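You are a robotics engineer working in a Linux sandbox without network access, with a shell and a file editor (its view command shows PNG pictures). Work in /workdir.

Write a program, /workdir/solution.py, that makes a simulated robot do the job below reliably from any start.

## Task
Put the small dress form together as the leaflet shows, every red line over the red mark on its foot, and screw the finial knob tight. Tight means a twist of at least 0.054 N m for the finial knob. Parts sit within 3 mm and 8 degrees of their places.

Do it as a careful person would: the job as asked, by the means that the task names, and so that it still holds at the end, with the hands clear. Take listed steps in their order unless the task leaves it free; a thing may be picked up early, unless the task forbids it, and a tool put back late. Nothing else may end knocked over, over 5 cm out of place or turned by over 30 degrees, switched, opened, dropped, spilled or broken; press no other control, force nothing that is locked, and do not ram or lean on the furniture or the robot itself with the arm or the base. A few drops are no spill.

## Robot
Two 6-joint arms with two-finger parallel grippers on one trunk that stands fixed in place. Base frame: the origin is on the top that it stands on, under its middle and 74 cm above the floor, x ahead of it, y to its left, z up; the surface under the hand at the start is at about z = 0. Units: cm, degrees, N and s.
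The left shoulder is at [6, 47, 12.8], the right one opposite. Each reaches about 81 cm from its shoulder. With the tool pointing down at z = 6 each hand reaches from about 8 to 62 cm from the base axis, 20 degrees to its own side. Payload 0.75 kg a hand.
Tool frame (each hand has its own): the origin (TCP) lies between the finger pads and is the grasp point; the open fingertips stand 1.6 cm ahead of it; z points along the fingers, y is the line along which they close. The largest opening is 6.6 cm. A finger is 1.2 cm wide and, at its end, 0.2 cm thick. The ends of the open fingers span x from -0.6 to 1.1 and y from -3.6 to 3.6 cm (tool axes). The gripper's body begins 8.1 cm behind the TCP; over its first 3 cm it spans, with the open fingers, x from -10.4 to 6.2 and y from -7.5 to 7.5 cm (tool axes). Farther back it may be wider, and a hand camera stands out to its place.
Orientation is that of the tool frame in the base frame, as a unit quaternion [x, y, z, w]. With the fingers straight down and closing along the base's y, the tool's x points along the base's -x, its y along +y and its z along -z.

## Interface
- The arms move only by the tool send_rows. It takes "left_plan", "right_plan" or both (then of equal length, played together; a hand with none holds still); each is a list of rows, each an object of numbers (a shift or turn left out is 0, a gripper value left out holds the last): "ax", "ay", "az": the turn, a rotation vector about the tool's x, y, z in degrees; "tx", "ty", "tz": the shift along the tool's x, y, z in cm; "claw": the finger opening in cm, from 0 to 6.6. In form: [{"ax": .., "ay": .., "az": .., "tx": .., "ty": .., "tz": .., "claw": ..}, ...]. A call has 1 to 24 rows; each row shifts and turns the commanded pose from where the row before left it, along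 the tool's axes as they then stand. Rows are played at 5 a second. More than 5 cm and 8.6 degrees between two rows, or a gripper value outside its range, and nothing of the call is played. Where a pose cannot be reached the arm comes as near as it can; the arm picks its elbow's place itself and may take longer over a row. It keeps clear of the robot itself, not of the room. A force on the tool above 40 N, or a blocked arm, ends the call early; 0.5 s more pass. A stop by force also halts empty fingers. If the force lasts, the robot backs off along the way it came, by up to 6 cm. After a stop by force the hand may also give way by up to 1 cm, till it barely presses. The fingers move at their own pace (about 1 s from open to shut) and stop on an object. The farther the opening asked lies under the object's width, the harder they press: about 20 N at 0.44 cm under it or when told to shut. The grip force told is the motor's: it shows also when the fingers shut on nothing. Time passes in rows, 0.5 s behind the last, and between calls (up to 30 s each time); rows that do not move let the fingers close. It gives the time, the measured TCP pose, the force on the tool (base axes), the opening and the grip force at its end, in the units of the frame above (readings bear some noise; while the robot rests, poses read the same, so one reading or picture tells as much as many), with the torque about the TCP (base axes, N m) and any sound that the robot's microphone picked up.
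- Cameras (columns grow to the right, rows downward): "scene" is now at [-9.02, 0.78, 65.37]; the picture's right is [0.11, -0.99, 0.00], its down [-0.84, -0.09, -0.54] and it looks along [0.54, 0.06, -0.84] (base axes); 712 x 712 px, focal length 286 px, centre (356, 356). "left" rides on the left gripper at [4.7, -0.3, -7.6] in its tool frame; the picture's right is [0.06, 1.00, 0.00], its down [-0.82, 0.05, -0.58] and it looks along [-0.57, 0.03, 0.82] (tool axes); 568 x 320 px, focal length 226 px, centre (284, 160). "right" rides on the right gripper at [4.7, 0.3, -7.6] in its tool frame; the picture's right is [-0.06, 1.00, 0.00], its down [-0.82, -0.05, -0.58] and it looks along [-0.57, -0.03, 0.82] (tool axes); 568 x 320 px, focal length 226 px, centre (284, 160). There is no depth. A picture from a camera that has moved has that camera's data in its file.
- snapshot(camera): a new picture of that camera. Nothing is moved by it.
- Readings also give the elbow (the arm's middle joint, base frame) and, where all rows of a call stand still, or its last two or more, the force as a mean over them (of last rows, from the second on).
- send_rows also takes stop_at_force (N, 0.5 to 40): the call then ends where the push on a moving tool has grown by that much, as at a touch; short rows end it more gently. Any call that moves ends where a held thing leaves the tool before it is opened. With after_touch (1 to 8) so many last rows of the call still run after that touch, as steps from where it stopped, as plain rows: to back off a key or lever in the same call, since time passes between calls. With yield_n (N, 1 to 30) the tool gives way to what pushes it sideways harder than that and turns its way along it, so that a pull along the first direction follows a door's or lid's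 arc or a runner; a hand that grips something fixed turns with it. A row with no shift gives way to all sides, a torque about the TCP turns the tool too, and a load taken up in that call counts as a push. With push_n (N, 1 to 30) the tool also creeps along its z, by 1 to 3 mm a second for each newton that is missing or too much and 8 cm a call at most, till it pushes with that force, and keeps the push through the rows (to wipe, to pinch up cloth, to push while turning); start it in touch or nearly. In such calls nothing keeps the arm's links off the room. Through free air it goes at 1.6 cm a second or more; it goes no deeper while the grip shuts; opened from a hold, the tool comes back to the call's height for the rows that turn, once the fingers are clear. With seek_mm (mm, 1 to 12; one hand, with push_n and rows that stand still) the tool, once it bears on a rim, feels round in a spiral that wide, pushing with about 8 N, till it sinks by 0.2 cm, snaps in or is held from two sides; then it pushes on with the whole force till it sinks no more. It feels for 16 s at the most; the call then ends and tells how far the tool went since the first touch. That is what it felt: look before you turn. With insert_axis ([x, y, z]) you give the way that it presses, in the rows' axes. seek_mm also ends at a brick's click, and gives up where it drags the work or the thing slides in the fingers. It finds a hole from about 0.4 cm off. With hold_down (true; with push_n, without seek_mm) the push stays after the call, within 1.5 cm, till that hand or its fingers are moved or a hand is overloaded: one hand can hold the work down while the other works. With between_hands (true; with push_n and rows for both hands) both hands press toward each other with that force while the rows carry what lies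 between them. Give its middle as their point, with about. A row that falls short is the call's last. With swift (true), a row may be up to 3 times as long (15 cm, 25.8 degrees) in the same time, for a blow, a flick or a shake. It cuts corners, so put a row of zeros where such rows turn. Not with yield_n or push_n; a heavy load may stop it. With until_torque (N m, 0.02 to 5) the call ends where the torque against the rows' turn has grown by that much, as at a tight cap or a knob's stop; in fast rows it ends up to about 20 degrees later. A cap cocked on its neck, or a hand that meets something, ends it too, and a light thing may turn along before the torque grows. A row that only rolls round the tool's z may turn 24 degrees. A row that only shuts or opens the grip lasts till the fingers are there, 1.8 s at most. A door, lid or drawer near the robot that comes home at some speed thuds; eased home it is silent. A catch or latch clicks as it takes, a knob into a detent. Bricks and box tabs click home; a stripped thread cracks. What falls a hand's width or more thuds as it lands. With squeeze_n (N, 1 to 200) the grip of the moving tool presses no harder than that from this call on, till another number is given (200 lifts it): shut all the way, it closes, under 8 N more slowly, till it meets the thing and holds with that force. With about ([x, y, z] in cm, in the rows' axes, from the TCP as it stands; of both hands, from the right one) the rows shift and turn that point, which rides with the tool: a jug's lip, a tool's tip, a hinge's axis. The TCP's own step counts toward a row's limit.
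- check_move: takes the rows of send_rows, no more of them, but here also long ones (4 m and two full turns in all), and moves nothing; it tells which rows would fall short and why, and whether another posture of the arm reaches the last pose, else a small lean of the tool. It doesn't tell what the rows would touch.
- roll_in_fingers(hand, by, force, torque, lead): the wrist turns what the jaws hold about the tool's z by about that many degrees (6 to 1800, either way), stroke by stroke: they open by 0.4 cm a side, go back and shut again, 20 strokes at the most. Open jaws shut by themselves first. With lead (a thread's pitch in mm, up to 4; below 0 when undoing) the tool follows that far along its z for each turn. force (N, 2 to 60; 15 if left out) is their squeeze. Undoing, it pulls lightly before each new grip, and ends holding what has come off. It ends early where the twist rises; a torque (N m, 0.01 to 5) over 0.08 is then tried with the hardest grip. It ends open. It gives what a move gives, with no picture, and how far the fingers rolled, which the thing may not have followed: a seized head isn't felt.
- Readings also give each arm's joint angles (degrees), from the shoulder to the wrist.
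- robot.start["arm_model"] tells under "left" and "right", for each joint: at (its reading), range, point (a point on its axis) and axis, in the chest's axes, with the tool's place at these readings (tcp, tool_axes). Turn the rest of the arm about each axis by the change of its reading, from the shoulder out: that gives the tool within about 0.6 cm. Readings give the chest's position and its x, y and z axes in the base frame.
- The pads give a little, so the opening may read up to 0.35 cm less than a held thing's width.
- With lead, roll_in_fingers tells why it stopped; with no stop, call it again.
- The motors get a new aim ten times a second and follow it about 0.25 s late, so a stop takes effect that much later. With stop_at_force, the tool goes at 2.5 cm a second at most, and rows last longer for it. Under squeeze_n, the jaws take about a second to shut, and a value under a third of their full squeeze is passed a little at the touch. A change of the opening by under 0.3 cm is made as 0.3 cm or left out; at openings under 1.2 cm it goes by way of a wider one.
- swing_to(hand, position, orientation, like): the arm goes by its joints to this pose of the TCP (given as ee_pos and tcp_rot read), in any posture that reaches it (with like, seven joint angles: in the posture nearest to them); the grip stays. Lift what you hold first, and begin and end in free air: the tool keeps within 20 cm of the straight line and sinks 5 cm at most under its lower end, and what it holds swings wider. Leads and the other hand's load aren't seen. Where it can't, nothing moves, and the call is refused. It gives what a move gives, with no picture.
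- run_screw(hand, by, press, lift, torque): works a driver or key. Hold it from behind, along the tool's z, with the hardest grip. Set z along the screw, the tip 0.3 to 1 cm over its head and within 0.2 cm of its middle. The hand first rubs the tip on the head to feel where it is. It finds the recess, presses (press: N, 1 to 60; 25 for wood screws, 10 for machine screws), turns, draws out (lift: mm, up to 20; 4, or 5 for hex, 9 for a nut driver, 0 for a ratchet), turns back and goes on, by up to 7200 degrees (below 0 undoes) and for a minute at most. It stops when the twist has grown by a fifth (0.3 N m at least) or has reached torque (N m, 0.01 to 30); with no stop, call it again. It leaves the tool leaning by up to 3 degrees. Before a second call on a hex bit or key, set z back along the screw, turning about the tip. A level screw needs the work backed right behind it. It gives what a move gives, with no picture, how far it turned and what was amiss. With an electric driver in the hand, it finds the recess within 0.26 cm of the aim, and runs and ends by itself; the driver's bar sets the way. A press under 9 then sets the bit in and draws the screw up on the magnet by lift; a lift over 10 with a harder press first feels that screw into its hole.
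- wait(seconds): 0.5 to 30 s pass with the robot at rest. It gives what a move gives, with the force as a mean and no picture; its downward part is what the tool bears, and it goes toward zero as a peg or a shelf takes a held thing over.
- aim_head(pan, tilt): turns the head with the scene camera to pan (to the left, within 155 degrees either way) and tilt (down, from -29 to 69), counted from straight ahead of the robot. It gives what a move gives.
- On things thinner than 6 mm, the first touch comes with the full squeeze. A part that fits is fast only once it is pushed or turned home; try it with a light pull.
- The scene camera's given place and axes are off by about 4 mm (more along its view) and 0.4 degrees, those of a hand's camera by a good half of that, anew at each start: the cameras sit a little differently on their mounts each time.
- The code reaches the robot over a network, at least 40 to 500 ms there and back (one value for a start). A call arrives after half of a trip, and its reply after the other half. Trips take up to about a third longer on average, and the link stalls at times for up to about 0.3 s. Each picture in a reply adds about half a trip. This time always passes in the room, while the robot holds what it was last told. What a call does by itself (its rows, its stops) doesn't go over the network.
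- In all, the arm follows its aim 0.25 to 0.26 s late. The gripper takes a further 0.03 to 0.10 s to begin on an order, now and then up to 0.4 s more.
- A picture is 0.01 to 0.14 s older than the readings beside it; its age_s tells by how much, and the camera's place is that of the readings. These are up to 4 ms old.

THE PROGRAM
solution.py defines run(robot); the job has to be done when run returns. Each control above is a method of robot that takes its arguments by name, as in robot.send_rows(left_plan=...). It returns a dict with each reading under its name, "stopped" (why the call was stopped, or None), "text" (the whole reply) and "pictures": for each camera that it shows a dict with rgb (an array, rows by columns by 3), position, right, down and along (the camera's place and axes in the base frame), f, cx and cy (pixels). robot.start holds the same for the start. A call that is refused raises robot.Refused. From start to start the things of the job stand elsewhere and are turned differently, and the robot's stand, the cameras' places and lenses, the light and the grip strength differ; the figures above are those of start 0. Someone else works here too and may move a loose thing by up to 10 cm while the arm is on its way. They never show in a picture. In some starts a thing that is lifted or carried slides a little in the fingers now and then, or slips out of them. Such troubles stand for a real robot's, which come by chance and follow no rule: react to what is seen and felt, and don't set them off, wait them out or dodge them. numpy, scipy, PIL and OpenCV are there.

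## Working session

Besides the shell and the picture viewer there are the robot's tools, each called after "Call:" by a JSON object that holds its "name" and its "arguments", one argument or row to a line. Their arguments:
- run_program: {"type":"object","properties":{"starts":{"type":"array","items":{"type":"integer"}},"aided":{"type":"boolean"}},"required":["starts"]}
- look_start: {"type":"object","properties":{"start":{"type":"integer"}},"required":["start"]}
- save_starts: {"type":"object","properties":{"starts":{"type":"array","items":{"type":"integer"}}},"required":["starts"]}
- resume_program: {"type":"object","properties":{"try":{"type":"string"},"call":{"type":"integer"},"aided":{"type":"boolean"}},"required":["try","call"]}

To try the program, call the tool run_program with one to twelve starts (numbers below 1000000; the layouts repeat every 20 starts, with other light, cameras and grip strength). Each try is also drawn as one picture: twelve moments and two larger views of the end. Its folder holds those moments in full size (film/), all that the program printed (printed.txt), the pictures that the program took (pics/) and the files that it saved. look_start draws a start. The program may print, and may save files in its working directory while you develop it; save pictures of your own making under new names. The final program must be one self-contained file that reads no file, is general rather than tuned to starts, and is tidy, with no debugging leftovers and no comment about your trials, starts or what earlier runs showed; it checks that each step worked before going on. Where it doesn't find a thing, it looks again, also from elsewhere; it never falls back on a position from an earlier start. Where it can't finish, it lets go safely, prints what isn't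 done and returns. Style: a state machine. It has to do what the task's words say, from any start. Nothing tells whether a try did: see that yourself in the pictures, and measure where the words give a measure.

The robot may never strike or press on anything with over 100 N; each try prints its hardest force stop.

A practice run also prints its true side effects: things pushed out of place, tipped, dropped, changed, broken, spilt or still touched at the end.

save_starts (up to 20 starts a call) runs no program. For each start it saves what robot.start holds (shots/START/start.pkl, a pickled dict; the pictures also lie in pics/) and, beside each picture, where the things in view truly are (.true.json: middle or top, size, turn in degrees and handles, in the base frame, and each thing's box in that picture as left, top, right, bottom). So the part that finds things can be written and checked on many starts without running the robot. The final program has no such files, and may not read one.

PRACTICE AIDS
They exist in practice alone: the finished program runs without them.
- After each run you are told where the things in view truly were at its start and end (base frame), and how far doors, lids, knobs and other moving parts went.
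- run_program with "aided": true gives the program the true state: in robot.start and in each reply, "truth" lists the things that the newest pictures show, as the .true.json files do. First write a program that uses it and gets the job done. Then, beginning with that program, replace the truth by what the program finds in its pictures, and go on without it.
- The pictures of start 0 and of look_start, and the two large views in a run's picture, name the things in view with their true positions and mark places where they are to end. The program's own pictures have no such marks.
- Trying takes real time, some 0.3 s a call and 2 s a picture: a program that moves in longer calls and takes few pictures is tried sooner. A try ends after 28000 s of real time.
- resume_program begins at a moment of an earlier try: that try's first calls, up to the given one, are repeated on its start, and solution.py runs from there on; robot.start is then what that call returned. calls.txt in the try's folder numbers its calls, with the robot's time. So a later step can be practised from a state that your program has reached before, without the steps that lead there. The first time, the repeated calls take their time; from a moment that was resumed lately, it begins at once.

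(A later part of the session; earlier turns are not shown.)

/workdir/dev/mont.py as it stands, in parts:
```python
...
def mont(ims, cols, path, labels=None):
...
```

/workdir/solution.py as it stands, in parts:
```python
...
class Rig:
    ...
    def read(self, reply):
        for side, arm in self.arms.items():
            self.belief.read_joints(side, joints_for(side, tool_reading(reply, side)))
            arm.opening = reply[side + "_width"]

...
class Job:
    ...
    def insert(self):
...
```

```bash
cd /workdir && python - <<'E'
s=open('dev/ends.py').read()
new='''1010:"28.7 -15.3 2.3 -161|28.6 -15.3 6.4 -70|28.6 -15.3 7.0 -159|28.7 -15.4 11.7 -162|28.7 -15.4 15.4 -164|28.5 -15.0 19.2 -160|28.6 -15.2 23.0 -161|28.6 -15.3 25.7 15|28.6 -15.3 27.6 116",
1011:"25.8 -12.7 2.3 -163|25.8 -12.7 6.4 109|25.8 -12.7 7.0 21|25.8 -12.8 11.7 -161|25.8 -12.8 15.4 -165|25.7 -12.4 19.2 -163|25.8 -12.5 23.0 -164|25.8 -12.7 25.7 -77|25.8 -12.7 27.6 -44",
1012:"27.7 -15.0 2.3 -163|27.7 -15.0 6.4 -73|27.7 -15.0 7.0 19|27.7 -15.1 11.7 -163|27.7 -15.1 15.4 -167|27.6 -14.7 19.2 -163|27.6 -14.8 23.0 -163|27.6 -15.0 25.7 -161|27.6 -15.0 27.6 -60",
1013:"24.0 -11.9 2.3 -164|24.0 -11.9 6.4 107|24.0 -12.0 7.0 -163|24.0 -12.1 11.7 -165|24.0 -12.0 15.4 -165|23.8 -11.7 19.2 -164|23.9 -11.8 23.0 -164|24.0 -12.0 25.7 -77|24.0 -12.0 27.6 69",
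1014:"27.5 -13.4 2.3 -159|27.6 -13.5 6.4 110|27.6 -13.5 7.0 23|27.6 -13.6 11.7 -160|27.6 -13.6 15.4 -163|27.5 -13.2 19.2 -159|27.6 -13.3 23.0 -160|27.6 -13.5 25.7 -164|27.6 -13.5 27.6 -85",
1015:"28.7 -20.4 2.3 -162|28.7 -20.4 6.4 -162|28.7 -20.4 7.0 -163|28.7 -20.5 11.7 -165|28.7 -20.5 15.4 -168|28.6 -20.1 19.2 -166|28.6 -20.2 23.0 -163|28.7 -20.4 25.7 16|28.7 -20.4 27.6 -77",
1016:"22.5 -7.9 2.3 -162|22.5 -7.9 6.4 -73|22.5 -7.9 7.0 19|22.5 -8.1 11.7 -163|22.5 -8.0 15.4 -166|22.4 -7.6 19.2 -163|22.4 -7.8 23.0 -163|22.5 -8.0 25.7 14|22.5 -8.0 27.6 37",
1017:"29.4 19.9 2.3 -19|29.4 19.8 6.4 159|29.4 19.8 7.0 -17|29.5 20.0 11.7 -19|29.5 19.9 15.4 -19|29.3 19.5 19.2 -19|29.4 19.6 23.0 -19|29.4 19.8 25.7 -111|29.4 19.8 27.6 -161",
1018:"22.3 13.9 2.3 -14|22.3 13.9 6.4 166|22.3 13.9 7.0 169|22.4 14.1 11.7 -13|22.4 14.1 15.4 -16|22.3 13.7 19.2 -15|22.3 13.8 23.0 -13|22.3 14.0 25.7 164|22.3 14.0 27.6 159",
1019:"23.8 17.9 2.3 -15|23.8 18.0 6.4 -105|23.8 18.0 7.0 167|23.8 18.1 11.7 -15|23.8 18.1 15.4 -16|23.7 17.8 19.2 -16|23.7 17.9 23.0 -15|23.8 18.1 25.7 72|23.8 18.1 27.6 66",
}
exec'''
open('dev/ends.py','w').write(s.replace('}\nexec',new,1))
E
python dev/ends.py | tail -10; cmp solution.py runs/029_start1019/solution.py && echo same; python - <<'E'
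import glob,cv2,os,sys,numpy as np
sys.path.insert(0,'/workdir/dev'); from mont import mont
ims=[]
for d in sorted(glob.glob('/workdir/runs/029_*')):
    fs=sorted([f for f in glob.glob(d+'/pics/*.png') if 'scene' not in f],key=lambda f:int(os.path.basename(f).split('_')[0]))
    im=cv2.imread(fs[-1])[::-1,::-1,::-1][:,144:424]; im=np.ascontiguousarray((255*np.clip(im/230,0,1)**.7).astype(np.uint8))
    cv2.putText(im,d[-4:],(4,16),0,.55,(255,255,0),1,cv2.LINE_AA); ims.append(im)
mont(ims,5,'/workdir/pics/a.png')
E
for r in 028_start1001 029_start1011 029_start1016 029_start1019; do echo $r; grep -n wait runs/$r/calls.txt; done; ls runs/029_start1019/pics | head -12 | tr '\n' ' '; cat runs/029_start1019/pics/$(ls runs/029_start1019/pics | grep json | sed -n 8p) | head -c 600
```

```text
1010 off axis mm 1.0 z [ 2.3  6.4  7.  11.7 15.4 19.2 23.  25.7 27.6] yaw sections 3, others 4
1011 off axis mm 0.6 z [ 2.3  6.4  7.  11.7 15.4 19.2 23.  25.7 27.6] yaw sections 2, others 4
1012 off axis mm 1.0 z [ 2.3  6.4  7.  11.7 15.4 19.2 23.  25.7 27.6] yaw sections 4, others 2
1013 off axis mm 1.7 z [ 2.3  6.4  7.  11.7 15.4 19.2 23.  25.7 27.6] yaw sections 1, others 3
1014 off axis mm 1.8 z [ 2.3  6.4  7.  11.7 15.4 19.2 23.  25.7 27.6] yaw sections 4, others 5
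1015 off axis mm 0.5 z [ 2.3  6.4  7.  11.7 15.4 19.2 23.  25.7 27.6] yaw sections 6, others 2
1016 off axis mm 1.0 z [ 2.3  6.4  7.  11.7 15.4 19.2 23.  25.7 27.6] yaw sections 4, others 4
1017 off axis mm 1.4 z [ 2.3  6.4  7.  11.7 15.4 19.2 23.  25.7 27.6] yaw sections 0, others 2
1018 off axis mm 1.7 z [ 2.3  6.4  7.  11.7 15.4 19.2 23.  25.7 27.6] yaw sections 2, others 3
1019 off axis mm 2.4 z [ 2.3  6.4  7.  11.7 15.4 19.2 23.  25.7 27.6] yaw sections 1, others 3
same
028_start1001
39:39 87.8 s wait
029_start1011
172:172 360.2 s wait
029_start1016
185:185 384.9 s wait
029_start1019
66:66 139.9 s wait
000_left.json 000_left.png 000_right.json 000_right.png 000_scene.json 000_scene.png 001_left.json 001_left.png 005_right.json 005_right.png 010_scene.json 010_scene.png {"position": [33.09, -39.57, 31.18], "right": [-0.1982, 0.9801, 0.0131], "down": [0.6748, 0.1267, 0.7271], "along": [0.711, 0.153, -0.6864], "f": 225.7, "cx": 284.0, "cy": 160.0, "age_s": 0.03}
```

View /workdir/pics/a.png

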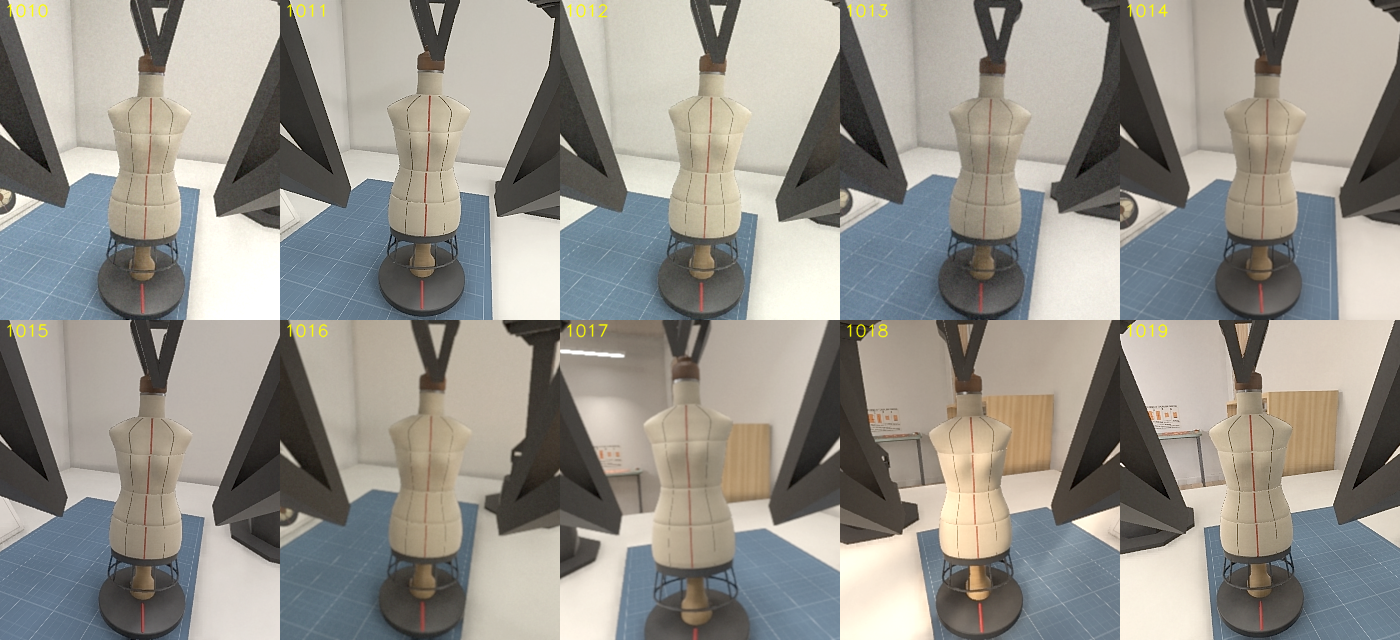

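```bash
cd /workdir && sed -n 52,72p runs/029_start1019/calls.txt | tr '\n' ';'; echo; python - <<'E'
import glob,cv2,os,sys,json,numpy as np
sys.path.insert(0,'/workdir/dev'); from mont import mont
def pics(run):
    d='/workdir/runs/'+run
    fs=[f for f in sorted(glob.glob(d+'/pics/*.png'),key=lambda f:int(os.path.basename(f).split('_')[0])) if not os.path.basename(f).startswith('000')]
    ns=[int(l.split()[0]) for l in open(d+'/calls.txt') if 'snapshot' in l]
    assert len(ns)==len(fs),(len(ns),len(fs)); return list(zip(ns,fs))
def show(run,n,f):
    im=cv2.imread(f)[:,:,::-1]; im=im[200:470,116:596] if 'scene' in f else im[::-1,::-1]
    im=np.ascontiguousarray((255*np.clip(cv2.resize(im,(462,260))/230,0,1)**.7).astype(np.uint8))
    cv2.putText(im,f'{run[-4:]} call {n} {f.split("_")[-1][:-4]}',(4,16),0,.55,(255,255,0),1,cv2.LINE_AA); return im
ims=[]
for run,w in (('029_start1019',66),('029_start1016',185),('029_start1011',172),('028_start1001',39)):
    p=pics(run); before=[x for x in p if x[0]<w]; after=[x for x in p if x[0]>w and 'scene' in x[1]]
    first=[x for x in before if 'scene' in x[1]]
    pick={'029_start1019':before[-2:]+after[:1],'029_start1016':before[-1:]+first[-1:]+after[:1]}.get(run,[first[-2] if first[-1]==before[-1] else first[-1],before[-1],after[0]])
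    ims+=[show(run,*x) for x in pick]
    if run.endswith('19'):
        for n,f in before[-3:]: print(n,json.load(open(f[:-4]+'.json'))['position'])
mont(ims,3,'/workdir/pics/a.png')
E
```

```text
52 117.3 s send_rows;53 119.7 s send_rows;54 120.0 s snapshot;55 121.4 s send_rows;56 123.0 s send_rows;57 127.1 s send_rows;58 127.4 s snapshot;59 130.3 s send_rows;60 130.7 s snapshot;61 132.9 s send_rows;62 133.3 s snapshot;63 135.1 s send_rows;64 136.6 s send_rows;65 138.1 s send_rows;66 139.9 s wait;67 141.3 s send_rows;68 143.8 s send_rows;69 146.3 s send_rows;70 152.0 s send_rows;71 153.7 s send_rows;72 155.3 s send_rows;
58 [-8.6, 0.0, 65.5]
60 [40.21, 0.23, 15.47]
62 [40.26, -0.01, 13.09]
```

View /workdir/pics/a.png

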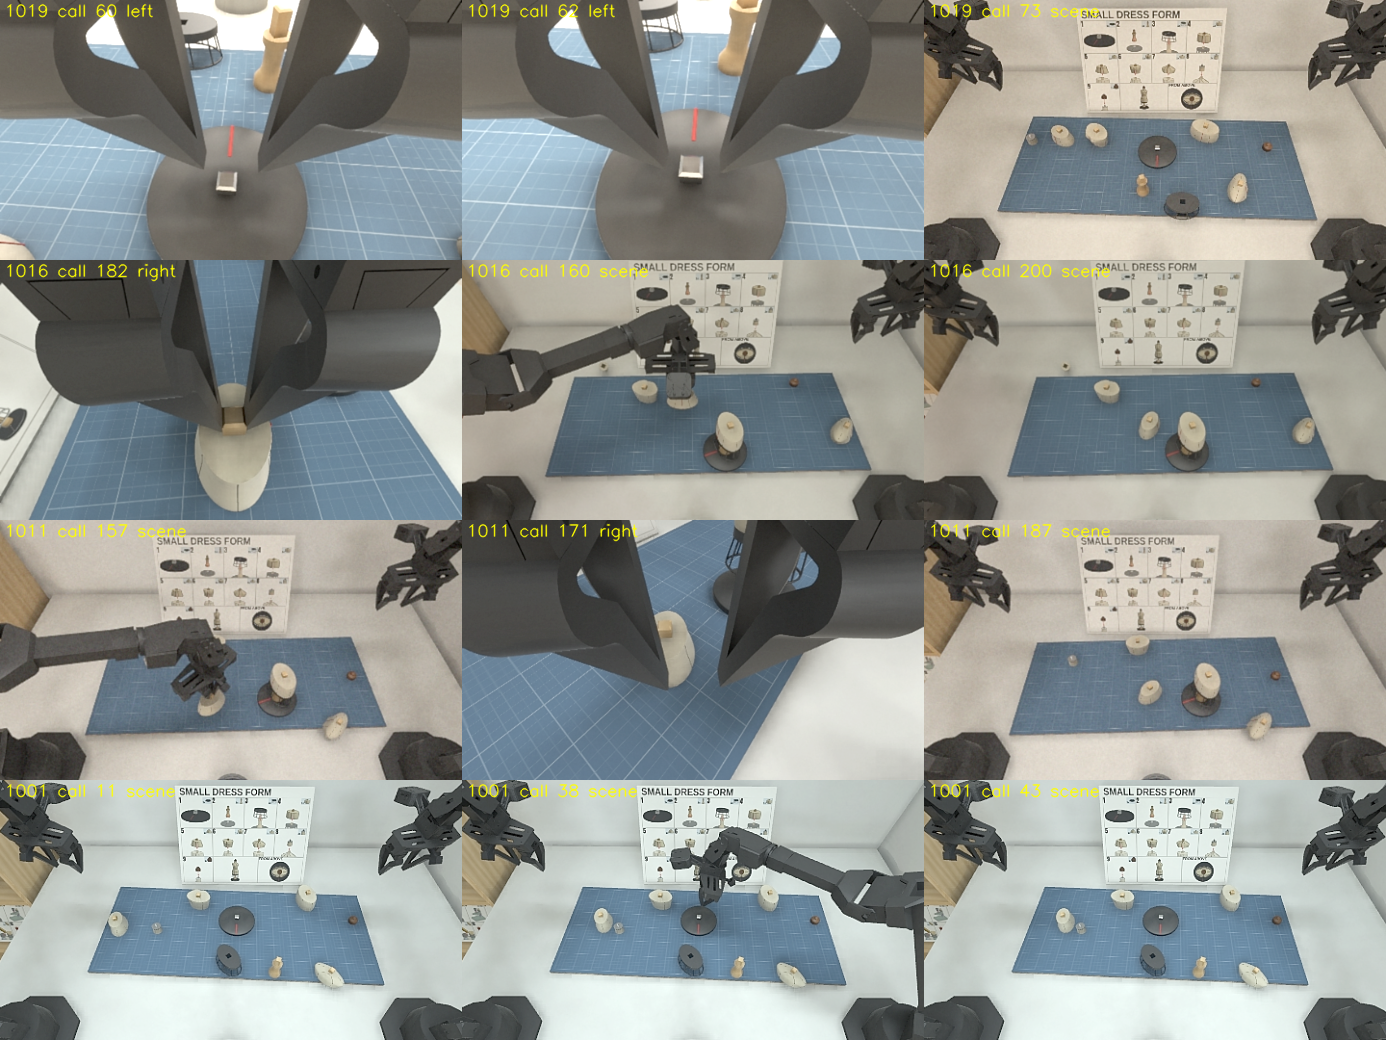

